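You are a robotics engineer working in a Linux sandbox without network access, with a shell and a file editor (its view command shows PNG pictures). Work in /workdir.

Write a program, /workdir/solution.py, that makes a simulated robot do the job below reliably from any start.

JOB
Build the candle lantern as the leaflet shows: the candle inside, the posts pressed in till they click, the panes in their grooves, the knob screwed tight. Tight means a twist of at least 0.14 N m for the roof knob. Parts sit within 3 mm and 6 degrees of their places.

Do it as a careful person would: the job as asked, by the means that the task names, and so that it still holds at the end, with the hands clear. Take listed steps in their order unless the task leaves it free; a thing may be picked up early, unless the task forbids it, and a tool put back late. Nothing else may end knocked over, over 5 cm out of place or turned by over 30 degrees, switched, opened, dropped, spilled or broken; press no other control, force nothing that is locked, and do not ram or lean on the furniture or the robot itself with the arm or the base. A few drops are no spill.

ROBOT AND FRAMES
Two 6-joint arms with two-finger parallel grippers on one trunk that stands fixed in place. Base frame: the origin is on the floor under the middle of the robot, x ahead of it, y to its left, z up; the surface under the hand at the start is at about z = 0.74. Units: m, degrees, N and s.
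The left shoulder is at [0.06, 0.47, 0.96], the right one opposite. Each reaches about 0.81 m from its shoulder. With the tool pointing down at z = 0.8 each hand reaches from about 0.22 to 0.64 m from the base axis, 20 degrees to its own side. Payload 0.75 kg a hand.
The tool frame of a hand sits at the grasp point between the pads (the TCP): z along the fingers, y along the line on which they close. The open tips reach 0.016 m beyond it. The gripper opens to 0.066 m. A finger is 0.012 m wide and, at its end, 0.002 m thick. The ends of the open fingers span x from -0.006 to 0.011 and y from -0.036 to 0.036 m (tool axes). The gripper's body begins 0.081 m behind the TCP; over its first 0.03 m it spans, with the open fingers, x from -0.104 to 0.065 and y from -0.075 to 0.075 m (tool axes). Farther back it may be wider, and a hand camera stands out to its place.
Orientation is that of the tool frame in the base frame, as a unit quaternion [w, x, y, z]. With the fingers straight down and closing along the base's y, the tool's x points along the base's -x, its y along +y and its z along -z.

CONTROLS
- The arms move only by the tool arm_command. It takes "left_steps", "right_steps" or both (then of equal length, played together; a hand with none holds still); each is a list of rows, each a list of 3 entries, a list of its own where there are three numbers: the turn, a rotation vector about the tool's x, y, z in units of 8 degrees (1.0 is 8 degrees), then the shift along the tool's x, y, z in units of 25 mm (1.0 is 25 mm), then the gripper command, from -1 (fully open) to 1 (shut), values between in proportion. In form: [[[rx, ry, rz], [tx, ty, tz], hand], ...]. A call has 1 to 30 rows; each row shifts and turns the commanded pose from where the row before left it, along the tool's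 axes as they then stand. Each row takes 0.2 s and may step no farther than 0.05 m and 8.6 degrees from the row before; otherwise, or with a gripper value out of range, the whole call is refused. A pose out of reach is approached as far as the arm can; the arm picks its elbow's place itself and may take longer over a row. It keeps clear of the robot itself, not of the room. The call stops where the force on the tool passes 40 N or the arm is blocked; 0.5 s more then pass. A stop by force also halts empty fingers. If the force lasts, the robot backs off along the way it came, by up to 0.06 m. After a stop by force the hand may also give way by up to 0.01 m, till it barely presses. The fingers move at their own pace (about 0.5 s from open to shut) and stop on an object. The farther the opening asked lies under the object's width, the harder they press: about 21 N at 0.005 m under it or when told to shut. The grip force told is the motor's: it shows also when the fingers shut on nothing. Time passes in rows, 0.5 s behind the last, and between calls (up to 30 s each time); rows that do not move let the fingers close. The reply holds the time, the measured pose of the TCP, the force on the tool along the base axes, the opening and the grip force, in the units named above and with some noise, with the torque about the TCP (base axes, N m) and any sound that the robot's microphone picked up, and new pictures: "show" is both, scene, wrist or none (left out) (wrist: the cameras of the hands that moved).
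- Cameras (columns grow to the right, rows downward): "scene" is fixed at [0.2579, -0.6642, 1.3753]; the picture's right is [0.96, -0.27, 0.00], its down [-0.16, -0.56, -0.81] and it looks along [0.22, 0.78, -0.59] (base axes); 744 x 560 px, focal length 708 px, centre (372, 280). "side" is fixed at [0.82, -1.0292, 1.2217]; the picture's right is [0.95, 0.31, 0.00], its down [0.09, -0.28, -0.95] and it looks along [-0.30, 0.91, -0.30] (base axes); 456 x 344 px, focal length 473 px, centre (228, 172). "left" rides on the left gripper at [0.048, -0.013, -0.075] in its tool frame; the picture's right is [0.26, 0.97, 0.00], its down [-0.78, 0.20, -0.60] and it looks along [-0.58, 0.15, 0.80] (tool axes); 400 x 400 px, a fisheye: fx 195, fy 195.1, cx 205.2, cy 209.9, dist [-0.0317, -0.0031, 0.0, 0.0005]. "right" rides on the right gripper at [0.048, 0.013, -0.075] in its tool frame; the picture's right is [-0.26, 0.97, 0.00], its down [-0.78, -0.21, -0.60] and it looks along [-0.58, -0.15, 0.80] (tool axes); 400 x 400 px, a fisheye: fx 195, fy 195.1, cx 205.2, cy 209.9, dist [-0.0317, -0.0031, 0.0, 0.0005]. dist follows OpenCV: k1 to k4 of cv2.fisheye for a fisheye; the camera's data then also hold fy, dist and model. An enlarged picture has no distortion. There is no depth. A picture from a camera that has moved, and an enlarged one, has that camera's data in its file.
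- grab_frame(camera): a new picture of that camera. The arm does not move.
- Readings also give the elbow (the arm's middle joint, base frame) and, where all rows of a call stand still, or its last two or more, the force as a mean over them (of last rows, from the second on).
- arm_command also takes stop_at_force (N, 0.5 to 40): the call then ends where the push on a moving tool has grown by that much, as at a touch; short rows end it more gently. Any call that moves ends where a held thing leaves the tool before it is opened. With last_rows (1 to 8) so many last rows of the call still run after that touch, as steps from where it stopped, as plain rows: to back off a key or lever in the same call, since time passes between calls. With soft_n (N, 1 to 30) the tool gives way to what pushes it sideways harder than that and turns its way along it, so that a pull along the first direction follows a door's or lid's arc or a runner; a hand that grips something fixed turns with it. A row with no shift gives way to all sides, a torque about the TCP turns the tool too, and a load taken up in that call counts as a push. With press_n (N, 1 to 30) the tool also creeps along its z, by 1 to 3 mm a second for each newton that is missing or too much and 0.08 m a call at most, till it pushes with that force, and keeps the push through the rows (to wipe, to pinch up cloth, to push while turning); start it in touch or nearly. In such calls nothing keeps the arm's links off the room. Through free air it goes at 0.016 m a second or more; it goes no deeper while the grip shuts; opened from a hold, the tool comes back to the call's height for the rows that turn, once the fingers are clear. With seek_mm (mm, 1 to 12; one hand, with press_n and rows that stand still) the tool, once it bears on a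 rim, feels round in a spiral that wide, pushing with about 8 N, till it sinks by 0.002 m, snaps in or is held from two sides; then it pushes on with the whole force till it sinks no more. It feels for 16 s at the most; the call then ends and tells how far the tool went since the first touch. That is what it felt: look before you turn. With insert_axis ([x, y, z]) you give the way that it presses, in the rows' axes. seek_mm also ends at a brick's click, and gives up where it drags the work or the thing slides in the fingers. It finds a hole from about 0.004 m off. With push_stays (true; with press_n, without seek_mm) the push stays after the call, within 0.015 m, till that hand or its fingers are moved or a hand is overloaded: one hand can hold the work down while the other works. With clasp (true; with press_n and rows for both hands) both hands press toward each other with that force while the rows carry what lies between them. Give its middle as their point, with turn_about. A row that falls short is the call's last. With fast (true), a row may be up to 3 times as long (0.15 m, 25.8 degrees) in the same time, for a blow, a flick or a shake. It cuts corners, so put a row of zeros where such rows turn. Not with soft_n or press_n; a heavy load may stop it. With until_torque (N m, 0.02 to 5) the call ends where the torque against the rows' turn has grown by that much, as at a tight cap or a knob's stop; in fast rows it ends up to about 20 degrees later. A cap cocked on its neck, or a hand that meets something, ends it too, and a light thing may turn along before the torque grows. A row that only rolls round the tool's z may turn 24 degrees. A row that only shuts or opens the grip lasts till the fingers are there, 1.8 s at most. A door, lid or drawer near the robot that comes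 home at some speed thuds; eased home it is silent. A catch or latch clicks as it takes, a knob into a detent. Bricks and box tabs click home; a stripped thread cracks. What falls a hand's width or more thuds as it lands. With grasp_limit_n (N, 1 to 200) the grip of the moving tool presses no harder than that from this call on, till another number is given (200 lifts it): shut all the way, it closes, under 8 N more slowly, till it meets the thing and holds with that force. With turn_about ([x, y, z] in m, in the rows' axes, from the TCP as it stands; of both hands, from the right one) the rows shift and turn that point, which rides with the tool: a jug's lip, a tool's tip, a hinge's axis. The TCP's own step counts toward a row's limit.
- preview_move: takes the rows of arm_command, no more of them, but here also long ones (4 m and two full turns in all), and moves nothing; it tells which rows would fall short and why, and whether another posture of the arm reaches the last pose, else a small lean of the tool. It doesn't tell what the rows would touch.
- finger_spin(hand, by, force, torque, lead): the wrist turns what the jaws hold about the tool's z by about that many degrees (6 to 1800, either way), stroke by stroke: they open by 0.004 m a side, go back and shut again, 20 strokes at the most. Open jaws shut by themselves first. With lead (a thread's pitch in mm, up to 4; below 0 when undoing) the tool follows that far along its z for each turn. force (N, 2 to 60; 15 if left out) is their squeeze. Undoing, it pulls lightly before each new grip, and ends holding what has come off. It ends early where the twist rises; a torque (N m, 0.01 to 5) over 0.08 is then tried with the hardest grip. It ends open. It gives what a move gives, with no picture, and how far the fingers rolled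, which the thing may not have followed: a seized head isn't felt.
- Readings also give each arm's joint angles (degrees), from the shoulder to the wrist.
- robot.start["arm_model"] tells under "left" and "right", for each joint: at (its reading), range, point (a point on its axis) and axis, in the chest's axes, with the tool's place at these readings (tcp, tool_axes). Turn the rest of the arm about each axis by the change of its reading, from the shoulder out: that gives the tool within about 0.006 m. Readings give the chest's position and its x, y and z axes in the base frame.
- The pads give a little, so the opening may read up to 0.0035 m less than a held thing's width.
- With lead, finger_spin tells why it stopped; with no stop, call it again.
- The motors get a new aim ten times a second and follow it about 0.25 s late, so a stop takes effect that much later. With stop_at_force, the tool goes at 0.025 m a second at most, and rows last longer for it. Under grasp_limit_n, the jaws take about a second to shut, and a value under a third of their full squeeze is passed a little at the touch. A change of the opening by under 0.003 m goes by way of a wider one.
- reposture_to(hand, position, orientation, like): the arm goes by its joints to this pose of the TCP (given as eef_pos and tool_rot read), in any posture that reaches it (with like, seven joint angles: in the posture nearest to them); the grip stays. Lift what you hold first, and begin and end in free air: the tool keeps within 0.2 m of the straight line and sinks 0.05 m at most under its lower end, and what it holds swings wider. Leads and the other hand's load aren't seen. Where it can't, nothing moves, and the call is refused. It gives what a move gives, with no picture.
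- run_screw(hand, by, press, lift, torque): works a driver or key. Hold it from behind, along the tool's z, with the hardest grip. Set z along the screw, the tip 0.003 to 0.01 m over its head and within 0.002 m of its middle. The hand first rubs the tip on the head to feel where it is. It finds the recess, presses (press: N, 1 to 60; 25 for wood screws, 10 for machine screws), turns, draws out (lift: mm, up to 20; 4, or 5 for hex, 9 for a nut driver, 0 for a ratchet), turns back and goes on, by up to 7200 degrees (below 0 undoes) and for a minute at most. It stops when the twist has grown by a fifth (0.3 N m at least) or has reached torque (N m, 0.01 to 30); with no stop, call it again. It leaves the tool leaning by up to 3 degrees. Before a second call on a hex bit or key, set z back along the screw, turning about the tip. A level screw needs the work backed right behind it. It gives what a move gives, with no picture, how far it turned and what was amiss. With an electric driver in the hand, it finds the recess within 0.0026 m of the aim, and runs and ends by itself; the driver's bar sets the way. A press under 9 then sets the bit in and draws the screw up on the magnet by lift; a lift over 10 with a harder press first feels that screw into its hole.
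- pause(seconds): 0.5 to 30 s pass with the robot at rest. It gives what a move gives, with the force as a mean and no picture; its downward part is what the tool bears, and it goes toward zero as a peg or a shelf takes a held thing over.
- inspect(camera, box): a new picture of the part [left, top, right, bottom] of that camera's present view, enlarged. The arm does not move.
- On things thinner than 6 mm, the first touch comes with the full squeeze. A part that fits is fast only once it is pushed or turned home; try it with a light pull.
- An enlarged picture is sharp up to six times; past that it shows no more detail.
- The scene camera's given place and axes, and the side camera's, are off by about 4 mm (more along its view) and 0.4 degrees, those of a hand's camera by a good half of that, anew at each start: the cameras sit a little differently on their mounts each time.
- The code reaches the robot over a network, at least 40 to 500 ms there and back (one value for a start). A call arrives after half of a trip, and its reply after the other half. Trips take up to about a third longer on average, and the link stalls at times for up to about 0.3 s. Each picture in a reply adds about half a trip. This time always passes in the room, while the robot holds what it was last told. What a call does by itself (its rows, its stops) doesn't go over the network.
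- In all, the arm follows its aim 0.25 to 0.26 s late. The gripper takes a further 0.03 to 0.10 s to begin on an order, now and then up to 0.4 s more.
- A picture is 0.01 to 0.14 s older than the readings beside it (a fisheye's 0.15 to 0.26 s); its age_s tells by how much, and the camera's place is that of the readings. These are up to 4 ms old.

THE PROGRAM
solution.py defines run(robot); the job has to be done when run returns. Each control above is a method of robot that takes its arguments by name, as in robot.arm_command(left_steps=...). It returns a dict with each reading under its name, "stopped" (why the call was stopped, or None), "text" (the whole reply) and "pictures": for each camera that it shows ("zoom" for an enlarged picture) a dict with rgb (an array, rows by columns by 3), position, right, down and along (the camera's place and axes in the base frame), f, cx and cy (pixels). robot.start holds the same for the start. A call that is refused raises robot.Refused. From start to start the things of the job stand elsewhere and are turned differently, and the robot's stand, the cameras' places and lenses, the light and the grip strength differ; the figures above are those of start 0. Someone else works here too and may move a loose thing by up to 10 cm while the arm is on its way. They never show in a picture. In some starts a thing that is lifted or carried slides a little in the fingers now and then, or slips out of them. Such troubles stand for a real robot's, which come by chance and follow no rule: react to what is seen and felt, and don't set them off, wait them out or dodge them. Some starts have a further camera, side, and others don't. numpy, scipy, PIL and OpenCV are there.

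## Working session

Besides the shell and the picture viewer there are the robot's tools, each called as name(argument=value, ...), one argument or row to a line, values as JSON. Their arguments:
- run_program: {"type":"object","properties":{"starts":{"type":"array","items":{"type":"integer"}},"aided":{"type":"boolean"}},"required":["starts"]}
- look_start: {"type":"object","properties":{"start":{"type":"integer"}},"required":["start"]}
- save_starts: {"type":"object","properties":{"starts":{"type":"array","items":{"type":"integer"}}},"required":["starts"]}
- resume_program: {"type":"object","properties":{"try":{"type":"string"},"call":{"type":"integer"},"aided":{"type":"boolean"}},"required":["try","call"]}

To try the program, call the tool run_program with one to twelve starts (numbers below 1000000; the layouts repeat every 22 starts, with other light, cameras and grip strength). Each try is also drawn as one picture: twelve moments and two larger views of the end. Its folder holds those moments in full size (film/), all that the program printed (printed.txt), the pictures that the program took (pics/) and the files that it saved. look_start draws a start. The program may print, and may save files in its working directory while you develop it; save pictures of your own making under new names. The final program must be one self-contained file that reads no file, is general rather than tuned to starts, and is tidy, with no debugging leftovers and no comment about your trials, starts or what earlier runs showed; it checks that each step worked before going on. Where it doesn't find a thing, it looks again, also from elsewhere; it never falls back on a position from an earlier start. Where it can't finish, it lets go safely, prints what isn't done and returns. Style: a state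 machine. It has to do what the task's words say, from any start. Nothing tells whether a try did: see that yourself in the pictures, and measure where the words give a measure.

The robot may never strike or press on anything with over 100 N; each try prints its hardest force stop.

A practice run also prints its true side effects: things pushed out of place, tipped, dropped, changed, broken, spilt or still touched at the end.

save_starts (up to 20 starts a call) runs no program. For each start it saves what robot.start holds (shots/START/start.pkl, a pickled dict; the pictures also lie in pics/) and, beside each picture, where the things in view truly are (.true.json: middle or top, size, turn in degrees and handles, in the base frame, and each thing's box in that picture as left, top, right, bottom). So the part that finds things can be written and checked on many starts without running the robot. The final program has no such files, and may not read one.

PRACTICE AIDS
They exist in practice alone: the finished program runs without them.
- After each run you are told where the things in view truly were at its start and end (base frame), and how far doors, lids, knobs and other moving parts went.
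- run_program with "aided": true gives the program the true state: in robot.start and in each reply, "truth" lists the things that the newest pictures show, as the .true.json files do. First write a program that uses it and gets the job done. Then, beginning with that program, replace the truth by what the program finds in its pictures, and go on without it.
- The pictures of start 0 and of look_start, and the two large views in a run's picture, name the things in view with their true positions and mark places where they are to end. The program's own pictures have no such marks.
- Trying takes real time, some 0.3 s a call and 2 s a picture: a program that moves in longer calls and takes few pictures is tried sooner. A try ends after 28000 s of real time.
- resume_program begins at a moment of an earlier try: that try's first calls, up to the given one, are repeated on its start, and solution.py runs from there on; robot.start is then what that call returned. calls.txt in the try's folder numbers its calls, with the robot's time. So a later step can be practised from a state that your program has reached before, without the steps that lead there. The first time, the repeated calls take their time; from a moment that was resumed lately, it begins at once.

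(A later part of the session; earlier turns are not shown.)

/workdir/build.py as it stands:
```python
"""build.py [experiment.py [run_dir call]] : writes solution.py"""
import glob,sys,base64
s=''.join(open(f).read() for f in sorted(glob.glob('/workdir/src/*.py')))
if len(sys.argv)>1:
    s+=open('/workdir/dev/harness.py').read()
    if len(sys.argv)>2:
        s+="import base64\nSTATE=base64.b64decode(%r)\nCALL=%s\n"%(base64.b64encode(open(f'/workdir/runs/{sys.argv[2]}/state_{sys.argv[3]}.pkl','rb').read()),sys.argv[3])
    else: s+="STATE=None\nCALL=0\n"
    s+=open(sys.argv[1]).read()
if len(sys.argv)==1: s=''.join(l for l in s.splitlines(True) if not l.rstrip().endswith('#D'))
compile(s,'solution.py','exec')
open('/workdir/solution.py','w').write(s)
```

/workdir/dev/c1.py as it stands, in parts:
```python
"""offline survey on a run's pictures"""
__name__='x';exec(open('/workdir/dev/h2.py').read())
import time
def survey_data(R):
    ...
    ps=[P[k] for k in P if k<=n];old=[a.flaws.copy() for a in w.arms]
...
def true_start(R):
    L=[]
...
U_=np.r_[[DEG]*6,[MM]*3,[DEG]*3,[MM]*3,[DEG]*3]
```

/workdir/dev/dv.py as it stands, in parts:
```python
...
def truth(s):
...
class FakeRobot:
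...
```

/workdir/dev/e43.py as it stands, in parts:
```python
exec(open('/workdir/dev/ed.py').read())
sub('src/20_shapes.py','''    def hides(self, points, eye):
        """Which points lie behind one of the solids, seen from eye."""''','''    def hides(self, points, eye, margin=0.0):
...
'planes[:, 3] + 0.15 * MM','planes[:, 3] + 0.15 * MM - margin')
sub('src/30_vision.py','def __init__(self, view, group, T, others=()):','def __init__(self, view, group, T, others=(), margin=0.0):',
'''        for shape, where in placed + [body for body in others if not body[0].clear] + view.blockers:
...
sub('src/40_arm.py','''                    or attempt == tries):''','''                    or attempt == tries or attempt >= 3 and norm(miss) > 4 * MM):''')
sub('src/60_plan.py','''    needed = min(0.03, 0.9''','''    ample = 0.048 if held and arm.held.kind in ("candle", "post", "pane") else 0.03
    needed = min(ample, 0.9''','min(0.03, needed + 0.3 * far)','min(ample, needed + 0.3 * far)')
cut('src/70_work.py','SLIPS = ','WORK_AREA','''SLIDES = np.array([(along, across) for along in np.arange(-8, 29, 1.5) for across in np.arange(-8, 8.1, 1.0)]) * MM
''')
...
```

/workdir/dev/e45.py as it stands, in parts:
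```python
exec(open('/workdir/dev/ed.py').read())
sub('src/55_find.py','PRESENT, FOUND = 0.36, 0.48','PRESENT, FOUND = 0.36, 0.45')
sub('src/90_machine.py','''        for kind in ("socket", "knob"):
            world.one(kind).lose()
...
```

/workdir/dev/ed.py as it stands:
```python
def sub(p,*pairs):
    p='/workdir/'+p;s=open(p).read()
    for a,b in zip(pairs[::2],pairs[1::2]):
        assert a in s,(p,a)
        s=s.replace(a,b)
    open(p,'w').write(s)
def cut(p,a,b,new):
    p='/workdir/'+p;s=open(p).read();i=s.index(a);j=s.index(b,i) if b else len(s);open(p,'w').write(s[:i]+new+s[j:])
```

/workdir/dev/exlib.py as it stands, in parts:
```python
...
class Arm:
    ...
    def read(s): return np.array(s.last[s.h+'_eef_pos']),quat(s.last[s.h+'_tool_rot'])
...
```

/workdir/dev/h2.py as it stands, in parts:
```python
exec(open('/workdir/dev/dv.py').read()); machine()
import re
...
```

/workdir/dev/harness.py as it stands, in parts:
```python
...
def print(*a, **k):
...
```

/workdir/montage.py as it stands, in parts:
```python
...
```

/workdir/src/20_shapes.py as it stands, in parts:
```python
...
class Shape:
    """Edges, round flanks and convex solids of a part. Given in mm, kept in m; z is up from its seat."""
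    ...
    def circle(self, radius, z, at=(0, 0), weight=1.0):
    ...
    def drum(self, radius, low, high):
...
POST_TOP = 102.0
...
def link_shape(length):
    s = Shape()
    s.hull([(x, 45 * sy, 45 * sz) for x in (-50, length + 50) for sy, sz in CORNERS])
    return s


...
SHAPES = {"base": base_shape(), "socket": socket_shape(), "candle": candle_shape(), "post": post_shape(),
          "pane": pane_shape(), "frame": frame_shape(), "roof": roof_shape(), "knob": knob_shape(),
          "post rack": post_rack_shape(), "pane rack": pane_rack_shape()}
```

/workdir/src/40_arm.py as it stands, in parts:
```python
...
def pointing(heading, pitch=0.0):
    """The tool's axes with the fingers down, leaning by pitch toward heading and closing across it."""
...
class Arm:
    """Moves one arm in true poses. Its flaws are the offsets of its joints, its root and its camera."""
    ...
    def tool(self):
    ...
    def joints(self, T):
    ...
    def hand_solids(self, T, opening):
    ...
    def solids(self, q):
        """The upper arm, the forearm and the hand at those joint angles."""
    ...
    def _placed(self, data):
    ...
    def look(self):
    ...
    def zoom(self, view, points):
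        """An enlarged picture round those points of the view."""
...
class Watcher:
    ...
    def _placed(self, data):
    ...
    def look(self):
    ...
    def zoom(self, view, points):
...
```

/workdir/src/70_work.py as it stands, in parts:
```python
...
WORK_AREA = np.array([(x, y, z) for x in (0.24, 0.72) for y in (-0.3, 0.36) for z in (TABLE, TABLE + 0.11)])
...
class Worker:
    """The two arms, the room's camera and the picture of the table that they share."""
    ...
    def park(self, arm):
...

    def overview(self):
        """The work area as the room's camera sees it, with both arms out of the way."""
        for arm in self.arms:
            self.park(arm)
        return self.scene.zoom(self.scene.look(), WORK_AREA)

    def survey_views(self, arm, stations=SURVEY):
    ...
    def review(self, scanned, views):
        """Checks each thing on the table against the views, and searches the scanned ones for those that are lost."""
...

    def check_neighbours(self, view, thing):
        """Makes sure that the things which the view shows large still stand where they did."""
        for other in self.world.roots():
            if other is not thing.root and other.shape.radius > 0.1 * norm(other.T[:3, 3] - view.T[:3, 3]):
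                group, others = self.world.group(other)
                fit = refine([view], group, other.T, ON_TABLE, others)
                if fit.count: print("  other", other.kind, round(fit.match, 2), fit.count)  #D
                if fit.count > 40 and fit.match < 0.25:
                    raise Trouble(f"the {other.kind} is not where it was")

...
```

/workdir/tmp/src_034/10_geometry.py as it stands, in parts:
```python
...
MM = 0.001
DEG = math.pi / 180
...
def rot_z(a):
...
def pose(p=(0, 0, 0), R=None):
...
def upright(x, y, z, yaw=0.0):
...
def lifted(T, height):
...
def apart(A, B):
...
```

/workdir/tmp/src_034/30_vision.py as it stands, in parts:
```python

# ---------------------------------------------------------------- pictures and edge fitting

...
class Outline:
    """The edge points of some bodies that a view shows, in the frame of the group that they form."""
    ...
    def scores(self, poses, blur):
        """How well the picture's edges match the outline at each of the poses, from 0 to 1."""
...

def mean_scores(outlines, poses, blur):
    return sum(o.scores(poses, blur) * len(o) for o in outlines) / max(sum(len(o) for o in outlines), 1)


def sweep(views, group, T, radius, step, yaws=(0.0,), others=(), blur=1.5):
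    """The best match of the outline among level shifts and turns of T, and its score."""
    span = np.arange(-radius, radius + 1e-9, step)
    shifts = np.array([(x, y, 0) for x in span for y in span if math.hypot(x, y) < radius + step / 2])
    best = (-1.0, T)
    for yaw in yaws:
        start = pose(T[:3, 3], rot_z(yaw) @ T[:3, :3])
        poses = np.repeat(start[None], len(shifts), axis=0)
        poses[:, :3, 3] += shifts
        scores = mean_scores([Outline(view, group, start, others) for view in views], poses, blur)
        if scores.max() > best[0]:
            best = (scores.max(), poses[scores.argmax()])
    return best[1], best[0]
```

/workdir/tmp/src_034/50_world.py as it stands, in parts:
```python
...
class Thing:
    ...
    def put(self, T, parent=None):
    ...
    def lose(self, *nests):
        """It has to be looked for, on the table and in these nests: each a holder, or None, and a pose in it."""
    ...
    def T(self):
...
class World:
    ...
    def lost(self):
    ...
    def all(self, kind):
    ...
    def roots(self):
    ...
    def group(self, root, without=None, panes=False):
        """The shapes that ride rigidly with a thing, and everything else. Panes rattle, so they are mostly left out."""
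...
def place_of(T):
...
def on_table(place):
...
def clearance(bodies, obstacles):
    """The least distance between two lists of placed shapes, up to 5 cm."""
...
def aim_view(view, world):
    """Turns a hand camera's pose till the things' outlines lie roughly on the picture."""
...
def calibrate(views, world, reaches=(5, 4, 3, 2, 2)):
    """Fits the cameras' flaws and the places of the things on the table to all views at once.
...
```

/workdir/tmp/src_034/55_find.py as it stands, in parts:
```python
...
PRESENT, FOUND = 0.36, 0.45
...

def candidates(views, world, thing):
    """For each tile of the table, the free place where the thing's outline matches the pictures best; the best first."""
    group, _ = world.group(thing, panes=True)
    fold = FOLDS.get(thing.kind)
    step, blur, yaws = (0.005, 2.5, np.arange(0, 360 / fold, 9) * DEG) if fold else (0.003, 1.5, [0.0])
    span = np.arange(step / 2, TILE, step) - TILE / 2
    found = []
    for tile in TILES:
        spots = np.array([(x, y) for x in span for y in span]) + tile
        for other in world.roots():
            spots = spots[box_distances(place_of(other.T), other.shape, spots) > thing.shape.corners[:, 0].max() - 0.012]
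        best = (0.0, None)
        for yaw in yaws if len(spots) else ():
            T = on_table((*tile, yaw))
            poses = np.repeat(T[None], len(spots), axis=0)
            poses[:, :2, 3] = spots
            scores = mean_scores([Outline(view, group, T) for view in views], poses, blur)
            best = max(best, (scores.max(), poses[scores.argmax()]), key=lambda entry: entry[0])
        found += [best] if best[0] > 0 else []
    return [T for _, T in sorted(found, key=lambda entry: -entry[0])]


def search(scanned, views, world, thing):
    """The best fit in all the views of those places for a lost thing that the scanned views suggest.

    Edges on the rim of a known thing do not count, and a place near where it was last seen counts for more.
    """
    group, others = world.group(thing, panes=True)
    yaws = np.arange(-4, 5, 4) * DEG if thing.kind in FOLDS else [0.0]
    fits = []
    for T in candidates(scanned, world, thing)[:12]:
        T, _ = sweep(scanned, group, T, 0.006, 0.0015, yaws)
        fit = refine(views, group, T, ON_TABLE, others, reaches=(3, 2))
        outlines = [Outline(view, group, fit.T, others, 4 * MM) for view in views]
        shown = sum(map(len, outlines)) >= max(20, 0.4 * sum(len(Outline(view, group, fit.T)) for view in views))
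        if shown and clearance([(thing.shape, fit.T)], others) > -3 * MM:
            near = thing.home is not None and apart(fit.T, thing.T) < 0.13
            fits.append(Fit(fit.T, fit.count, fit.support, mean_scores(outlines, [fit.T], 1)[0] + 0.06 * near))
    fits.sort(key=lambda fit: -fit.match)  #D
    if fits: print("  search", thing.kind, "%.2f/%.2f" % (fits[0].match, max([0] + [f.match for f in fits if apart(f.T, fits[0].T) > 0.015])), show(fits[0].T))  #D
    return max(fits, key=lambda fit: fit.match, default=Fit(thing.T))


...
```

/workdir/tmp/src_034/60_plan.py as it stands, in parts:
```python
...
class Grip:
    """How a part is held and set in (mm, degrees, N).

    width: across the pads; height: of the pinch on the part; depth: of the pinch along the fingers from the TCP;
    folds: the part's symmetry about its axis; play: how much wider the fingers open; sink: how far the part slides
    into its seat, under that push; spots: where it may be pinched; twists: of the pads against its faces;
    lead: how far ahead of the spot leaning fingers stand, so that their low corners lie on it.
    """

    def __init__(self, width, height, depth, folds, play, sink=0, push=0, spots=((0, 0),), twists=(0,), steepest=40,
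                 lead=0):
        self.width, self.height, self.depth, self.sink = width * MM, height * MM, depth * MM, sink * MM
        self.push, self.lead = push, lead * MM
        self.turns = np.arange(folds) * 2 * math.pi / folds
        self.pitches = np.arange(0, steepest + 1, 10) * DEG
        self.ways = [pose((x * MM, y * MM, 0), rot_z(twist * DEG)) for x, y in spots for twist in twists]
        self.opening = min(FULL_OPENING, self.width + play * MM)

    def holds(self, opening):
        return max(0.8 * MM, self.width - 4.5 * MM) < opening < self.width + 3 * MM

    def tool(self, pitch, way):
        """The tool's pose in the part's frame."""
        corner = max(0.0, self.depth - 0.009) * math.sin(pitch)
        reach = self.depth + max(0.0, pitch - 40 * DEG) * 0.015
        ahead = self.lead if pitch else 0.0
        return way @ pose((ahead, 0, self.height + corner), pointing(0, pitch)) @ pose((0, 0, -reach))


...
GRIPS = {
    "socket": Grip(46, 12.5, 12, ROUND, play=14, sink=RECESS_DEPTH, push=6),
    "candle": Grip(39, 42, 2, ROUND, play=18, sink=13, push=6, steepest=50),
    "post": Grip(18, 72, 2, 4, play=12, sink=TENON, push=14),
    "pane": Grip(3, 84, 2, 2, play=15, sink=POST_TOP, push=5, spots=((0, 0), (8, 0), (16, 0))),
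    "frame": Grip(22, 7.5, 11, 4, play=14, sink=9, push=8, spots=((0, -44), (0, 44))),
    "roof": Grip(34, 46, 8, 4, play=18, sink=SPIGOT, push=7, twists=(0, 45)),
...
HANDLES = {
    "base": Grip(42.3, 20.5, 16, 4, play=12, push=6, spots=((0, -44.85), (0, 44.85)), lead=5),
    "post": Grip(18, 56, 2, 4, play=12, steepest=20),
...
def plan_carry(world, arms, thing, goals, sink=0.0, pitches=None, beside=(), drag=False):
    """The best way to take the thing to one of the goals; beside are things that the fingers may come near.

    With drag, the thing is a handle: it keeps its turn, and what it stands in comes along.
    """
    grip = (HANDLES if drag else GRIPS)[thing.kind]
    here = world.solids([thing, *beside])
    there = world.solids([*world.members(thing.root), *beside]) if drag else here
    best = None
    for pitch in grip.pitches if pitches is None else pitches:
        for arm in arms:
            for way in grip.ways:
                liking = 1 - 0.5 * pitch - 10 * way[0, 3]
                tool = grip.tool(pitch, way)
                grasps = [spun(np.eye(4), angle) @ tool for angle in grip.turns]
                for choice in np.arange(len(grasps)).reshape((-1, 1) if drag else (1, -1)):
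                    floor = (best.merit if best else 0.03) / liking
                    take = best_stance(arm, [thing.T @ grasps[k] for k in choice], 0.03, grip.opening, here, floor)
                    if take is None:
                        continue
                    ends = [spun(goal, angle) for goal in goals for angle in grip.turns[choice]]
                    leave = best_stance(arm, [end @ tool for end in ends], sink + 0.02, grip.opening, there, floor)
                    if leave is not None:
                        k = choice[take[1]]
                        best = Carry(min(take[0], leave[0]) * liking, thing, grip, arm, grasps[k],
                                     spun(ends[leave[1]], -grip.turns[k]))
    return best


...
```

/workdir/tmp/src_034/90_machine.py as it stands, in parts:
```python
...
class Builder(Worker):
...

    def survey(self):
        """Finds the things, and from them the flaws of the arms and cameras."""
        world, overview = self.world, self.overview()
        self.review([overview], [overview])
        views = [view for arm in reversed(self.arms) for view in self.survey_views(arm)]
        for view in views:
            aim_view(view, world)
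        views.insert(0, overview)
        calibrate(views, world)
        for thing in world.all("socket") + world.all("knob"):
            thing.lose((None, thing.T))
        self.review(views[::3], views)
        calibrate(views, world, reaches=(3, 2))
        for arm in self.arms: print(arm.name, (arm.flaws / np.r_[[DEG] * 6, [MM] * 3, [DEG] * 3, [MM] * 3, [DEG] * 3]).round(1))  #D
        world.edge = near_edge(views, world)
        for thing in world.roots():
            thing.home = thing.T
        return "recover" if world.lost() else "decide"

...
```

```bash
cd /workdir && cat > tmp/e.py <<'E'
exec(open('/workdir/dev/ed.py').read())
cut('src/90_machine.py','    def survey(self):','        for arm in self.arms: print(arm.name','''    def survey(self):
        """Looks over the table with all the cameras, from many places."""
        world = self.world
        fixed = [self.scene_view(), self.overview()]
        self.review(fixed, fixed)
        views = self.map_table(fixed, [view for arm in reversed(self.arms) for view in self.survey_views(arm)])
''')
sub('src/70_work.py','''    def overview(self):
        """The work area as the room's camera sees it, with both arms out of the way."""
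        for arm in self.arms:
            self.park(arm)
        return self.scene.zoom(self.scene.look(), WORK_AREA)
''','''    def scene_view(self):
        return self.scene.zoom(self.scene.look(), WORK_AREA)

    def overview(self):
        """The work area as the room's camera sees it, with both arms out of the way."""
        for arm in self.arms:
            self.park(arm)
        return self.scene_view()
''','''    def check_neighbours(''','''    def map_table(self, fixed, moving):
        """Finds the flaws of the arms and cameras from the things, and more things from the mended views."""
        world, views = self.world, fixed + moving
        for _ in range(3):
            known = len(world.things)
            for view in moving:
                aim_view(view, world)
            calibrate(views, world)
            for thing in world.all("socket") + world.all("knob"):
                thing.lose((None, thing.T))
            self.review(fixed + moving[2::3], views)
            if len(world.things) <= known:
                break
        supports = calibrate(views, world, reaches=(3, 2))
        print("  supports", {t.kind: round(float(np.median(s)), 2) for t, s in supports.items() if s})  #D
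        return views

    def check_neighbours(''')
E
python3 tmp/e.py; cat > tmp/q.py <<'E'
exec(open('/workdir/dev/c1.py').read())
R=sys.argv[1];s=int(R.split('start')[1]);tr=truth(s)
w,first,scene,hands,old=survey_data(R)
for a in w.arms: a.opening=.066
rob=FakeRobot(s);A=[Arm(rob,'left'),Arm(rob,'right')]
first.blockers=[b for a in A for b in a.solids(a.q)]
scene[0].blockers=[b for a,T in zip(A,(pose((0.28,0.48,1.0),pointing(0)),pose((0.25,-0.70,1.0),pointing(-50*DEG)))) for b in a.solids(a.joints(T))] if sys.argv[2]!='n' else []
fixed=scene if sys.argv[2] in 'nb' else [first]+scene
t=time.time();w.review(fixed,fixed);w.map_table(fixed,hands);print('time',time.time()-t)
for a,o in zip(w.arms,old): print((o/U_).round(1));print((a.flaws/U_).round(1))
print((w.scene.flaws/U_[6:12]).round(1))
for th in w.world.roots(): print(th.kind,((th.T[:2,3]-tr[th.kind][0][:2,3])*1000).round(1),end='; ')
E
(python3 tmp/q.py 034_start63 n > tmp/o1 2>&1 &  python3 tmp/q.py 034_start63 f > tmp/o2 2>&1; wait); grep -v "find\|seek" tmp/o1 | cut -c1-200; echo; grep -v "find\|seek" tmp/o2 | cut -c1-200
```

```text
  search base 0.37/0.36 [511.2 196.9 740.0] yaw 22.5 lean [-0.  0.]
  search frame 0.36/0.33 [533.3 213.2 740.0] yaw 23.3 lean [0. 0.]
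  search roof 0.40/0.38 [546.2 251.4 740.0] yaw 22.9 lean [-0.  0.]
  search post rack 0.27/0.27 [250.8 -140.0 740.0] yaw 79.8 lean [-0.  0.]
  search pane rack 0.53/0.38 [538.8 223.4 739.9] yaw 114.3 lean [ 0.1 -0. ]
  search candle 0.41/0.38 [325.9 -252.8 740.0] yaw -0.0 lean [0. 0.]
  search socket 0.66/0.43 [343.3 -202.3 740.0] yaw 0.1 lean [0. 0.]
  search knob 0.49/0.36 [306.0 -24.6 740.0] yaw -0.0 lean [-0. -0.]
  review pane rack 0.45 3259 [ 0.09  0.12 -0.06] [ 0.02 -0.11  0.03]
  search base 0.35/0.30 [511.7 47.3 740.0] yaw 10.4 lean [-0.  -0.1]
  search frame 0.48/0.32 [440.8 -128.5 740.7] yaw 4.6 lean [-0.1 -0. ]
  search roof 0.49/0.29 [581.1 -124.1 740.9] yaw 4.4 lean [0.1 0. ]
  search post rack 0.44/0.28 [319.5 134.6 738.5] yaw 21.8 lean [0.1 0.1]
  search candle 0.51/0.30 [565.1 -229.2 740.2] yaw 0.6 lean [-0.  0.]
  search socket 0.67/0.29 [330.6 -189.0 740.1] yaw 1.1 lean [ 0. -0.]
  search knob 0.50/0.32 [295.2 10.8 739.9] yaw 0.0 lean [ 0. -0.]
  review frame 0.61 4513 [-0.02 -0.01  0.08] [-0.04  0.    0.01]
  review roof 0.63 5084 [ 0.07 -0.05 -0.29] [-0.02  0.03 -0.  ]
  review pane rack 0.55 3228 [0.02 0.01 0.04] [ 0.05 -0.08 -0.  ]
  review candle 0.56 1840 [0.02 0.05 0.35] [ 0.01 -0.02  5.33]
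  search base 0.66/0.30 [522.2 42.9 740.0] yaw 4.0 lean [0. 0.]
  search post rack 0.54/0.37 [329.3 123.3 740.2] yaw 17.5 lean [0. 0.]
  search socket 0.82/0.36 [335.3 -193.4 740.0] yaw -13.1 lean [-0. -0.]
  search knob 0.63/0.35 [302.4 6.3 739.8] yaw 0.0 lean [ 0. -0.]
  review base 0.66 4749 [ 0.    0.   -0.03] [-0.01 -0.    0.01]
  review frame 0.62 4510 [-0.03 -0.01  0.08] [-0.04  0.01  0.01]
  review roof 0.63 5069 [ 0.08 -0.04 -0.27] [-0.03  0.03  0.02]
  review post rack 0.56 8553 [ 0.03 -0.    0.07] [-0.02 -0.   -0.02]
  review pane rack 0.55 3228 [ 0.03 -0.01 -0.  ] [ 0.04 -0.08 -0.  ]
  review candle 0.54 1828 [ 0.4  -0.14  0.36] [0.01 0.03 4.92]
  search socket 0.83/0.35 [335.6 -193.9 740.0] yaw 12.5 lean [ 0. -0.]
  search knob 0.63/0.34 [302.7 5.7 739.8] yaw -0.0 lean [-0.  0.]
  supports {'base': 0.99, 'frame': 0.98, 'roof': 0.88, 'post rack': 0.9, 'pane rack': 0.9, 'candle': 0.89, 'socket': 0.88, 'knob': 0.85}
time 172.50499296188354
[ 0.7 -1.2  3.2  1.3  1.   6.6  0.4 -7.9 -2.8  0.4 -0.5  0.  -1.1  4.6 -2.8  0.9  0.3  0.3]
[-0.9  0.4  0.3  3.1  1.3  4.6 -0.7 -1.6  3.7  0.4 -0.3 -0.  -2.9  1.1  3.4  0.5 -0.   0.1]
[ 0.7 -0.1  0.  -1.1  2.3 -0.3  2.4  6.3  2.  -0.  -0.   0.   0.8 -3.6 -3.1 -0.   0.1  0.1]
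[ 0.4 -0.2  0.1 -1.1  2.3 -0.4  3.4  1.   1.5 -0.1 -0.   0.   0.9 -3.2 -3.3  0.   0.1  0. ]
[-4.8 -1.8 -5.7  0.2 -0.3  0. ]
base [-5.4  1.3]; frame [-5.5  1.1]; roof [-5.5  1.4]; post rack [-5.4  1.6]; pane rack [-5.2  2.2]; candle [-4.   0.2]; socket [-5.3  1. ]; knob [-5.3  1.6]; 

  search base 0.80/0.72 [263.2 174.3 740.0] yaw 76.6 lean [ 0. -0.]
  search frame 0.79/0.64 [453.1 -145.4 739.9] yaw 3.9 lean [0.  0.1]
  search roof 0.72/0.58 [331.4 325.6 740.0] yaw 75.9 lean [ 0. -0.]
  search post rack 0.49/0.45 [382.0 136.6 740.0] yaw 75.5 lean [ 0. -0.]
  search pane rack 0.52/0.44 [538.4 222.1 739.8] yaw 114.5 lean [0.1 0.1]
  search candle 0.74/0.51 [574.3 -244.4 740.0] yaw -0.0 lean [-0.  0.]
  search socket 0.76/0.49 [342.7 -202.7 740.0] yaw 0.1 lean [0. 0.]
  search knob 0.59/0.46 [310.8 -6.6 740.0] yaw -0.0 lean [-0.  0.]
  review base 0.18 1064 [2.08 1.58 0.16] [-0.    0.03 -4.47]
  review frame 0.66 4420 [-0.03 -0.11  0.17] [0.   0.05 0.02]
  review roof 0.21 946 [-4.31  0.73 -0.1 ] [ 0.01 -0.    0.03]
  review post rack 0.29 9421 [-2.52  2.36  0.27] [ 0.05  0.09 -1.36]
  review pane rack 0.55 3229 [-0.01 -0.03  0.12] [ 0.1  -0.09  0.05]
  review candle 0.62 1901 [0.1  0.03 0.25] [-0.03 -0.   11.39]
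  search base 0.69/0.37 [522.0 41.8 740.1] yaw 4.0 lean [ 0.1 -0.1]
  search roof 0.66/0.34 [585.8 -132.3 739.6] yaw 3.8 lean [0. 0.]
  search post rack 0.66/0.45 [329.3 122.1 740.8] yaw 17.3 lean [0. 0.]
  search socket 0.83/0.37 [334.6 -194.6 740.0] yaw -9.6 lean [ 0. -0.]
  search knob 0.65/0.35 [301.9 5.3 739.9] yaw 0.0 lean [0. 0.]
  supports {'base': 0.99, 'frame': 0.99, 'roof': 0.89, 'post rack': 0.92, 'pane rack': 0.91, 'candle': 0.87, 'socket': 0.85, 'knob': 0.86}
time 116.03222155570984
[ 0.7 -1.2  3.2  1.3  1.   6.6  0.4 -7.9 -2.8  0.4 -0.5  0.  -1.1  4.6 -2.8  0.9  0.3  0.3]
[-0.9  0.4  0.3  3.1  1.3  4.6 -0.8 -1.6  3.7  0.4 -0.3 -0.  -2.9  1.1  3.4  0.5 -0.   0.1]
[ 0.7 -0.1  0.  -1.1  2.3 -0.3  2.4  6.3  2.  -0.  -0.   0.   0.8 -3.6 -3.1 -0.   0.1  0.1]
[ 0.4 -0.2  0.2 -1.1  2.3 -0.4  3.6  0.9  1.5 -0.1 -0.   0.   1.  -3.2 -3.2  0.   0.1  0. ]
[-5.1 -2.3 -6.2  0.2 -0.3 -0. ]
base [-5.5  1.2]; frame [-5.5  1. ]; roof [-5.5  1.3]; post rack [-5.5  1.5]; pane rack [-5.3  2.1]; candle [-4.2  0.5]; socket [-5.3  0.9]; knob [-5.4  1.6]; 
```

```bash
cd /workdir && cat > tmp/e.py <<'E'
exec(open('/workdir/dev/ed.py').read())
sub('src/30_vision.py','''def mean_scores(outlines, poses, blur):
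    return sum(o.scores(poses, blur) * len(o) for o in outlines) / max(sum(len(o) for o in outlines), 1)
''','''def mean_scores(outlines, poses, blur, least=1):
    """The outlines' scores, weighed by their lengths; points short of the least number count as misses."""
    return sum(o.scores(poses, blur) * len(o) for o in outlines) / max(sum(len(o) for o in outlines), least)
''')
sub('src/55_find.py','''def candidates(''','''def fair_share(group):
    """How many points of a group's outline must be in view for a match to be trusted."""
    return 0.3 * sum(len(shape.points) for shape, _ in group)


def candidates(''','''for view in views], poses, blur)''','''for view in views], poses, blur, fair_share(group))''',
'''        shown = sum(map(len, outlines)) >= max(20, 0.4 * sum(len(Outline(view, group, fit.T)) for view in views))
        if shown and clearance([(thing.shape, fit.T)], others) > -3 * MM:
''','''        least = max(fair_share(group), 0.4 * sum(len(Outline(view, group, fit.T)) for view in views))
        if clearance([(thing.shape, fit.T)], others) > -3 * MM:
''','''mean_scores(outlines, [fit.T], 1)[0] + 0.06''','''mean_scores(outlines, [fit.T], 1, least)[0] + 0.06''')
E
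python3 tmp/e.py; cat > dev/c2.py <<'E'
exec(open('/workdir/dev/dv.py').read())
import builtins,time
def print(*a): pass
for s in map(int,sys.argv[1:]):
    rob=FakeRobot(s);w=Worker(rob);v=w.scene._placed(rob.start['pictures']['scene']);tr=truth(s);t=time.time()
    out=[]
    for th in w.world.lost():
        f=search([v],[v],w.world,th);d=apart(f.T,tr[th.kind][0]) if th.kind in tr else -1
        g,o=w.world.group(th,panes=True);n=len(Outline(v,g,tr[th.kind][0]))/fair_share(g) if th.kind in tr else 0
        if f.match>FOUND: th.put(on_table(place_of(f.T)))
        out.append(f"{th.kind} {f.match:.2f}{'' if d<.03 else ' FALSE' if f.match>FOUND else ' no'}"+(f"({n:.1f})" if n<1.3 else ''))
    builtins.print(s,'; '.join(out),'rest',[w.rests[a][:2,3].tolist() for a in w.arms][1],'%.0fs'%(time.time()-t),flush=True)
E
(python3 dev/c2.py 63 41 51 36 0 1 2 3 4 5 6 7 8 9 > tmp/o1 2>&1 & python3 dev/c2.py 10 11 12 13 14 15 16 17 18 19 22 23 24 38 > tmp/o2 2>&1; wait); cat tmp/o1 tmp/o2
```

```text
63 base 0.72; frame 0.79; roof 0.58; post rack 0.55 FALSE; pane rack 0.52; candle 0.74; socket 0.76; knob 0.59 rest [0.11, -0.76] 19s
41 base 0.75; frame 0.82; roof 0.62; post rack 0.68; pane rack 0.54; candle 0.73; socket 0.64; knob 0.59 rest [0.11, -0.76] 19s
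51 base 0.78; frame 0.82; roof 0.68; post rack 0.65; pane rack 0.58; candle 0.81; socket 0.69; knob 0.54 rest [0.11, -0.76] 19s
36 base 0.71; frame 0.81; roof 0.66; post rack 0.57; pane rack 0.60; candle 0.76; socket 0.67; knob 0.60 rest [0.25, -0.7] 19s
0 base 0.76; frame 0.81; roof 0.69; post rack 0.67; pane rack 0.57; candle 0.77; socket 0.76; knob 0.57 rest [0.25, -0.7] 20s
1 base 0.76; frame 0.80; roof 0.65; post rack 0.62; pane rack 0.58; candle 0.80; socket 0.79; knob 0.56 rest [0.25, -0.7] 20s
2 base 0.67; frame 0.75; roof 0.61; post rack 0.33 no(0.7); pane rack 0.56; candle 0.78; socket 0.72; knob 0.54 rest [0.25, -0.7] 21s
3 base 0.73; frame 0.73; roof 0.63; post rack 0.57; pane rack 0.64; candle 0.75; socket 0.71; knob 0.76 rest [0.25, -0.7] 22s
4 base 0.66; frame 0.69; roof 0.68; post rack 0.57; pane rack 0.64; candle 0.74; socket 0.75; knob 0.55 rest [0.25, -0.7] 22s
5 base 0.74; frame 0.75; roof 0.66; post rack 0.58; pane rack 0.60; candle 0.75; socket 0.77; knob 0.68 rest [0.25, -0.7] 22s
6 base 0.75; frame 0.80; roof 0.66; post rack 0.71; pane rack 0.55; candle 0.73; socket 0.64; knob 0.67 rest [0.25, -0.7] 20s
7 base 0.71; frame 0.73; roof 0.66; post rack 0.65; pane rack 0.60; candle 0.79; socket 0.67; knob 0.46 FALSE rest [0.25, -0.7] 20s
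8 base 0.71; frame 0.71; roof 0.64; post rack 0.58; pane rack 0.59; candle 0.78; socket 0.79; knob 0.56 rest [0.25, -0.7] 20s
9 base 0.76; frame 0.75; roof 0.70; post rack 0.63; pane rack 0.62; candle 0.80; socket 0.78; knob 0.75 rest [0.25, -0.7] 20s
10 base 0.72; frame 0.80; roof 0.65; post rack 0.68; pane rack 0.59; candle 0.77; socket 0.72; knob 0.57 rest [0.25, -0.7] 19s
11 base 0.71; frame 0.73; roof 0.66; post rack 0.60; pane rack 0.60; candle 0.76; socket 0.65; knob 0.54 rest [0.25, -0.7] 20s
12 base 0.74; frame 0.81; roof 0.64; post rack 0.62; pane rack 0.65; candle 0.80; socket 0.71; knob 0.51 rest [0.25, -0.7] 20s
13 base 0.68; frame 0.69; roof 0.69; post rack 0.51(1.2); pane rack 0.54; candle 0.76; socket 0.75; knob 0.58 rest [0.25, -0.7] 20s
14 base 0.76; frame 0.76; roof 0.66; post rack 0.65; pane rack 0.53; candle 0.76; socket 0.79; knob 0.75 rest [0.25, -0.7] 22s
15 base 0.77; frame 0.79; roof 0.67; post rack 0.64; pane rack 0.55; candle 0.77; socket 0.71; knob 0.67 rest [0.25, -0.7] 22s
16 base 0.75; frame 0.80; roof 0.65; post rack 0.60; pane rack 0.58; candle 0.76; socket 0.73; knob 0.72 rest [0.25, -0.7] 22s
17 base 0.71; frame 0.77; roof 0.66; post rack 0.51 FALSE(1.0); pane rack 0.54; candle 0.70; socket 0.63; knob 0.50 rest [0.25, -0.7] 20s
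18 base 0.71; frame 0.75; roof 0.59; post rack 0.58; pane rack 0.33 no(0.3); candle 0.76; socket 0.70; knob 0.67 rest [0.25, -0.7] 20s
19 base 0.76; frame 0.79; roof 0.62; post rack 0.65; pane rack 0.44(1.1); candle 0.47 FALSE(0.0); socket 0.41 no; knob 0.55 rest [0.25, -0.7] 18s
22 base 0.73; frame 0.75; roof 0.67; post rack 0.61; pane rack 0.62; candle 0.77; socket 0.74; knob 0.58 rest [0.25, -0.7] 19s
23 base 0.50(0.7); frame 0.70; roof 0.61; post rack 0.57; pane rack 0.21 no(0.3); candle 0.42 no(0.6); socket 0.54 FALSE(0.3); knob 0.65 rest [0.25, -0.7] 20s
24 base 0.71; frame 0.79; roof 0.63; post rack 0.50(0.9); pane rack 0.55; candle 0.80; socket 0.64; knob 0.58 rest [0.25, -0.7] 21s
38 base 0.75; frame 0.79; roof 0.62; post rack 0.63; pane rack 0.61; candle 0.78; socket 0.68; knob 0.57 rest [0.25, -0.7] 20s
```

```bash
cd /workdir && cat dev/p1.py; cat > tmp/e.py <<'E'
exec(open('/workdir/dev/ed.py').read())
sub('src/20_shapes.py','(x, 45 * sy, 45 * sz) for x in (-50, length + 50)','(x, 35 * sy, 35 * sz) for x in (-45, length + 45)')
sub('src/60_plan.py','spots=((0, 0),), twists','spots=((0, 0, 0),), twists',
'pose((x * MM, y * MM, 0), rot_z(twist * DEG)) for x, y in spots','pose(np.array(spot) * MM, rot_z(twist * DEG)) for spot in spots',
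'Grip(3, 84, 2, 2, play=15, sink=POST_TOP, push=5, spots=((0, 0), (8, 0), (16, 0)))','''Grip(3, 68, 2, 2, play=15, sink=POST_TOP, push=5,
                 spots=((0, 0, 0), (8, 0, 0), (16, 0, 0), (16, 0, 8), (8, 0, 16), (16, 0, 16)))''',
'spots=((0, -44), (0, 44))','spots=((0, -44, 0), (0, 44, 0))','spots=((0, -44.85), (0, 44.85))','spots=((0, -44.85, 0), (0, 44.85, 0))',
'Grip(39, 42, 2,','Grip(39, 37, 2,',
'liking = 1 - 0.5 * pitch - 10 * way[0, 3]','liking = (1 - 0.5 * pitch - 10 * way[0, 3]) * (1 - 25 * way[2, 3])',
'spots: where it may be pinched;','spots: where it may be pinched, the deeper the better;')
E
python3 tmp/e.py
```

```text
exec(open('/workdir/dev/map.py').read().split("if __name__")[0])
import time
ims=[]
def tr_of(W):
    d={}
    for t in W.things: d.setdefault(t.kind,[]).append(t.T)
    return d
for s in range(20):
    r=FakeRobot(s);arms=[Arm(r,'left'),Arm(r,'right')];W=world_from(truth(s));base=W.one('base');t0=time.time();log=[];paths=[]
    for it in range(10):
        h=next(filter(None,(plan_haul(W,arms,f(W)) for f in (post_rack_hauls,base_hauls,pane_rack_hauls))),None)
        if h is None: break
        if h.blockers:
            t=h.blockers[0];c=plan_aside(W,arms,t,h);log.append(f"aside {t.kind} "+(f"{c.merit:.2f}{c.arm.name[0]}" if c else "NONE"))
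            if not c: break
            paths.append(np.array([t.T[:2,3],c.goal[:2,3]]));t.put(c.goal)
        else:
            log.append(f"{h.thing.kind} {np.round((h.way[-1]-h.way[0])/(MM,MM,DEG)).astype(int).tolist()} {h.carry.merit:.2f}{h.carry.arm.name[0]}".replace(', ',','));h.thing.put(h.goal);paths.append(h.way[:,:2])
    t1=time.time()
    im=mapim(tr_of(W),str(s))
    for p in paths: cv2.polylines(im,[np.array([px(q) for q in p])],False,(255,0,0),2)
    ims.append(im);ms=[]
    S=[('socket',upright(0,0,.02)),('candle',upright(0,0,.023))]+sorted([('post',upright(.044*a,.044*b,.024)) for a,b in CORNERS],key=lambda s:-apart(base.T@s[1],arms[0].shoulder))+sorted([('pane',spun(np.eye(4),k*math.pi/2)@upright(0,.044,.024)) for k in range(4)],key=lambda s:-apart(base.T@s[1],arms[0].shoulder))+[('frame',upright(0,0,.126)),('roof',upright(0,0,.131))]
    for k,l in S:
        t=min([t for t in W.all(k) if t.parent is not base],key=lambda t:apart(t.T,arms[0].shoulder))
        bs={'socket':[base],'candle':[base]+W.all('socket'),'frame':W.all('post')+W.all('pane'),'roof':W.all('frame')}.get(k,[])
        c=plan_carry(W,arms,t,[base.T@l],GRIPS[k].sink,beside=[b for b in bs if b.root is base]);ms.append(f"{min(c.merit,.99):.2f}"[2:] if c else k+'!');t.put(base.T@l,base)
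    t=W.one('knob');fin=min(arms,key=lambda a:apart(base.T,a.shoulder))
    for hop in range(4):
        c=plan_carry(W,[fin],t,[base.T@upright(0,0,.186)],.009,[0.],W.all('roof'))
        if c and c.merit>.2: ms.append(f"K{c.merit:.2f}{c.arm.name[0]}");break
        c=plan_handover(W,arms,t,fin)
        if not c: ms.append('knob!');break
        ms.append(f"hop{c.merit:.2f}{c.arm.name[0]}");t.put(c.goal)
    print(s,'; '.join(log),'|',' '.join(ms),f"{t1-t0:.0f}s",flush=True)
montage(ims,'tmp/a.png',5)
```

```bash
cd /workdir && sed -i 's/ms.append(f"{min(c.merit,.99):.2f}"\[2:\] if c else k+.!.)/ms.append(f"{min(c.merit,.99):.2f}"[2:]+(f"(p{lean_of(c.grasp@np.diag([1,-1,-1,1.]))\/DEG:.0f},z{c.grasp[2,3]*1000:.0f},x{abs(c.grasp[0,3])*1000:.0f})" if k in("pane","candle") else "") if c else k+"!")/; s/for s in range(20):/for s in range(int(sys.argv[1]),20,2):/' dev/p1.py && (python3 dev/p1.py 0 > tmp/o1 2>&1 & python3 dev/p1.py 1 > tmp/o2 2>&1; wait); cat tmp/o1 tmp/o2 | sed 's/ .*|/ |/' | sort -n
```

```text
0 | 81 96(p0,z39,x0) 89 99 99 98 62(p0,z70,x0) 63(p0,z70,x0) 61(p0,z70,x0) 32(p20,z86,x7) 91 59 hop0.49l K0.86l 9s
1 | 91 89(p10,z39,x0) 90 99 99 99 51(p0,z70,x0) 78(p0,z70,x0) 84(p0,z70,x0) 83(p0,z70,x0) 99 72 hop0.14r hop0.21l K0.49l 6s
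2 | 77 74(p20,z39,x0) 90 99 99 99 51(p0,z70,x0) 80(p0,z70,x0) 48(p0,z70,x16) 33(p20,z86,x7) 80 71 hop0.14l K0.95l 4s
3 | 85 79(p20,z39,x1) 90 99 99 99 45(p0,z70,x8) 83(p0,z70,x0) 83(p0,z70,x0) 65(p0,z70,x0) 90 63 hop0.34l K0.83l 7s
4 | 63 79(p20,z39,x0) 89 99 99 99 78(p0,z70,x0) 82(p0,z70,x0) 75(p0,z70,x0) 39(p10,z70,x0) 89 80 hop0.41l K0.79l 1s
5 | 74 67(p30,z39,x1) 83 99 99 99 33(p20,z86,x7) 50(p0,z70,x8) 82(p0,z70,x0) 48(p10,z70,x16) 69 40 K0.42l 7s
6 | 99 82(p20,z39,x0) 83 99 99 99 32(p20,z86,x7) 51(p0,z70,x8) 59(p0,z70,x0) 32(p20,z86,x7) 67 58 hop0.91r K0.94l 5s
7 | 91 99(p0,z39,x0) 75 99 99 99 35(p20,z86,x7) 42(p20,z86,x7) 42(p0,z70,x16) 31(p20,z86,x7) 99 50 hop0.37l hop0.39r K0.81r 10s
8 | 68 35(p40,z39,x1) 77 99 99 99 40(p20,z86,x7) 43(p10,z70,x16) 82(p0,z70,x0) 59(p0,z70,x0) 80 71 hop0.71r K0.89l 2s
9 | 87 87(p10,z39,x0) 76 99 99 99 36(p20,z86,x7) 41(p20,z86,x7) 68(p0,z70,x0) 39(p10,z70,x0) 99 73 K1.00r 6s
10 | 90 99(p0,z39,x0) 89 99 99 99 61(p0,z70,x0) 82(p0,z70,x0) 82(p0,z70,x0) 48(p10,z70,x16) 70 66 hop1.00r K0.91l 6s
11 | 99 77(p20,z39,x0) 91 99 99 99 39(p20,z86,x7) 81(p0,z70,x0) 81(p0,z70,x0) 46(p0,z70,x0) 67 71 hop0.34l K0.80l 6s
12 | 52 91(p10,z39,x0) 90 99 99 99 44(p10,z70,x16) 79(p0,z70,x0) 82(p0,z70,x0) 67(p0,z70,x0) 67 59 hop0.39l K0.80l 2s
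13 | 91 66(p30,z39,x0) 89 99 99 99 60(p0,z70,x0) 83(p0,z70,x0) 82(p0,z70,x0) 85(p0,z70,x0) 74 73 hop0.66l K0.78l 3s
14 | 85 87(p10,z39,x0) 90 99 99 99 52(p0,z70,x0) 71(p0,z70,x0) 42(p20,z86,x7) 30(p20,z86,x7) 99 76 hop0.08l K0.91l 11s
15 | 91 95(p0,z39,x0) 89 99 99 99 48(p0,z70,x8) 60(p0,z70,x0) 36(p20,z86,x7) 17(p30,z86,x7) 97 59 hop0.35l K0.95l 4s
16 | 99 99(p0,z39,x0) 86 97 99 99 26(p20,z86,x7) 58(p0,z70,x0) 83(p0,z70,x0) 65(p0,z70,x0) 99 72 hop0.05l K0.78r 6s
17 | 99 89(p10,z39,x0) 89 99 99 99 37(p20,z86,x7) 84(p0,z70,x0) 66(p0,z70,x0) 41(p20,z86,x7) 65 59 hop0.47l K1.00l 2s
18 | 99 57(p30,z39,x1) 90 99 99 99 38(p20,z86,x7) 82(p0,z70,x0) 81(p0,z70,x0) 67(p0,z70,x0) 68 56 K0.97l 8s
19 | 95 91(p10,z39,x0) 91 99 99 99 37(p20,z86,x7) 74(p0,z70,x0) 84(p0,z70,x0) 81(p0,z70,x0) 98 73 hop0.16l K0.43l 6s
```

```bash
cd /workdir && cat > tmp/q.py <<'E'
exec(open('/workdir/dev/dv.py').read())
rob=FakeRobot(0);arm=Arm(rob,'left');g=GRIPS['pane']
pin=Shape();pin.drum(3,102,111);pin.circle(3,111)
obs=[(s,upright(x*.044,y,0)) for s in (SHAPES['post'],pin) for x in(-1,1) for y in (0,.088)]+[(SHAPES['candle'],upright(0,.044,-.001))]
rack=[(SHAPES['pane'],upright(0,y,0)) for y in (-.04,.04)]
for p in (0,10,20,30):
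    print('pitch',p)
    for z in (-4,0,4,8,12,16):
        print('  z',68+z,[round(1000*min(clearance(arm.hand_solids(lifted(g.tool(p*DEG,pose((x*MM,0,z*MM))),h),g.opening)[:2],obs) for h in (0,.025,.06))) for x in (0,4,8,12,16,20)],'rack',round(1000*clearance(arm.hand_solids(g.tool(p*DEG,pose((0,0,z*MM))),g.opening)[:2],rack)))
E
python3 tmp/q.py
```

```text
pitch 0
  z 64 [7, 7, 8, 8, 5, 1] rack 8
  z 68 [9, 9, 9, 9, 6, 2] rack 9
  z 72 [9, 11, 11, 10, 6, 2] rack 11
  z 76 [10, 12, 12, 11, 7, 3] rack 12
  z 80 [13, 13, 12, 11, 7, 3] rack 13
  z 84 [14, 13, 12, 12, 8, 4] rack 15
pitch 10
  z 64 [2, 2, 3, 7, 7, 5] rack 6
  z 68 [4, 4, 4, 7, 8, 5] rack 7
  z 72 [6, 8, 8, 8, 9, 5] rack 9
  z 76 [8, 8, 10, 11, 9, 5] rack 10
  z 80 [8, 8, 10, 13, 9, 5] rack 11
  z 84 [10, 10, 11, 13, 9, 5] rack 13
pitch 20
  z 64 [-1, -1, 2, 2, 2, 3] rack 5
  z 68 [-1, 0, 2, 2, 3, 3] rack 6
  z 72 [-1, 2, 2, 2, 5, 3] rack 6
  z 76 [1, 4, 4, 4, 5, 3] rack 8
  z 80 [3, 6, 7, 7, 7, 3] rack 9
  z 84 [5, 8, 8, 9, 7, 3] rack 10
pitch 30
  z 64 [-1, -1, -1, -1, -1, 1] rack 5
  z 68 [-1, -1, -1, -1, 1, 1] rack 5
  z 72 [-1, -1, -1, 0, 2, 1] rack 6
  z 76 [-1, -1, -1, 2, 2, 1] rack 6
  z 80 [-1, -1, 2, 2, 2, 1] rack 6
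  z 84 [-1, 2, 4, 4, 3, 1] rack 9
```

```bash
cd /workdir && cat > tmp/e.py <<'E'
exec(open('/workdir/dev/ed.py').read())
sub('src/60_plan.py','''Grip(3, 68, 2, 2, play=15, sink=POST_TOP, push=5,
                 spots=((0, 0, 0), (8, 0, 0), (16, 0, 0), (16, 0, 8), (8, 0, 16), (16, 0, 16)))''','''Grip(3, 72, 2, 2, play=15, sink=POST_TOP, push=5, spots=((2, 0, 0), (11, 0, 4), (11, 0, 8), (11, 0, 12)))''',
'(1 - 25 * way[2, 3])','(1 - 30 * way[2, 3])')
E
python3 tmp/e.py; (python3 dev/p1.py 0 > tmp/o1 2>&1 & python3 dev/p1.py 1 > tmp/o2 2>&1; wait); cat tmp/o1 tmp/o2 | sed 's/ .*| [0-9]* [^ ]* [0-9]* [0-9]* [0-9]* [0-9]*/ |/; s/ hop.*//' | sort -n; python3 build.py dev/y2.py
```

```text
0 | 64(p10,z74,x2) 64(p10,z74,x2) 67(p0,z74,x2) 35(p20,z82,x10) 91 59
1 | 63(p10,z74,x2) 79(p0,z74,x2) 93(p0,z74,x2) 82(p0,z74,x2) 99 72
2 | 61(p10,z74,x2) 87(p0,z74,x2) 64(p10,z74,x2) 35(p20,z82,x10) 80 71
3 | 55(p10,z74,x2) 86(p0,z74,x2) 92(p0,z74,x2) 63(p10,z74,x2) 90 63
4 | 81(p0,z74,x2) 91(p0,z74,x2) 84(p0,z74,x2) 46(p10,z74,x2) 89 80
5 | 31(p20,z86,x10) 65(p10,z74,x2) 91(p0,z74,x2) 62(p10,z74,x2) 69 40 K0.42l 7s
6 | 30(p20,z86,x10) 65(p10,z74,x2) 65(p10,z74,x2) 35(p20,z82,x10) 67 58
7 | 33(p20,z86,x10) 43(p20,z86,x10) 60(p10,z74,x2) 35(p20,z82,x10) 99 50
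8 | 51(p10,z74,x2) 60(p10,z74,x2) 91(p0,z74,x2) 64(p10,z74,x2) 80 71
9 | 34(p20,z86,x10) 42(p20,z86,x10) 75(p0,z74,x2) 38(p10,z74,x2) 99 73 K1.00r 6s
10 | 64(p10,z74,x2) 91(p0,z74,x2) 91(p0,z74,x2) 62(p10,z74,x2) 70 66
11 | 49(p10,z74,x2) 86(p0,z74,x2) 89(p0,z74,x2) 49(p10,z74,x2) 67 71
12 | 56(p10,z74,x2) 81(p0,z74,x2) 91(p0,z74,x2) 64(p10,z74,x2) 67 59
13 | 64(p10,z74,x2) 89(p0,z74,x2) 91(p0,z74,x2) 94(p0,z74,x2) 74 73
14 | 64(p10,z74,x2) 78(p0,z74,x2) 58(p10,z74,x2) 34(p20,z82,x10) 99 76
15 | 64(p10,z74,x2) 65(p10,z74,x2) 41(p10,z74,x2) 15(p30,z86,x10) 97 59
16 | 24(p20,z86,x10) 65(p10,z74,x2) 92(p0,z74,x2) 63(p10,z74,x2) 99 72
17 | 45(p10,z74,x2) 92(p0,z74,x2) 73(p0,z74,x2) 63(p10,z74,x2) 65 59
18 | 47(p10,z74,x2) 90(p0,z74,x2) 90(p0,z74,x2) 63(p10,z74,x2) 68 56 K0.97l 8s
19 | 43(p10,z74,x2) 75(p0,z74,x2) 93(p0,z74,x2) 79(p0,z74,x2) 98 73
```

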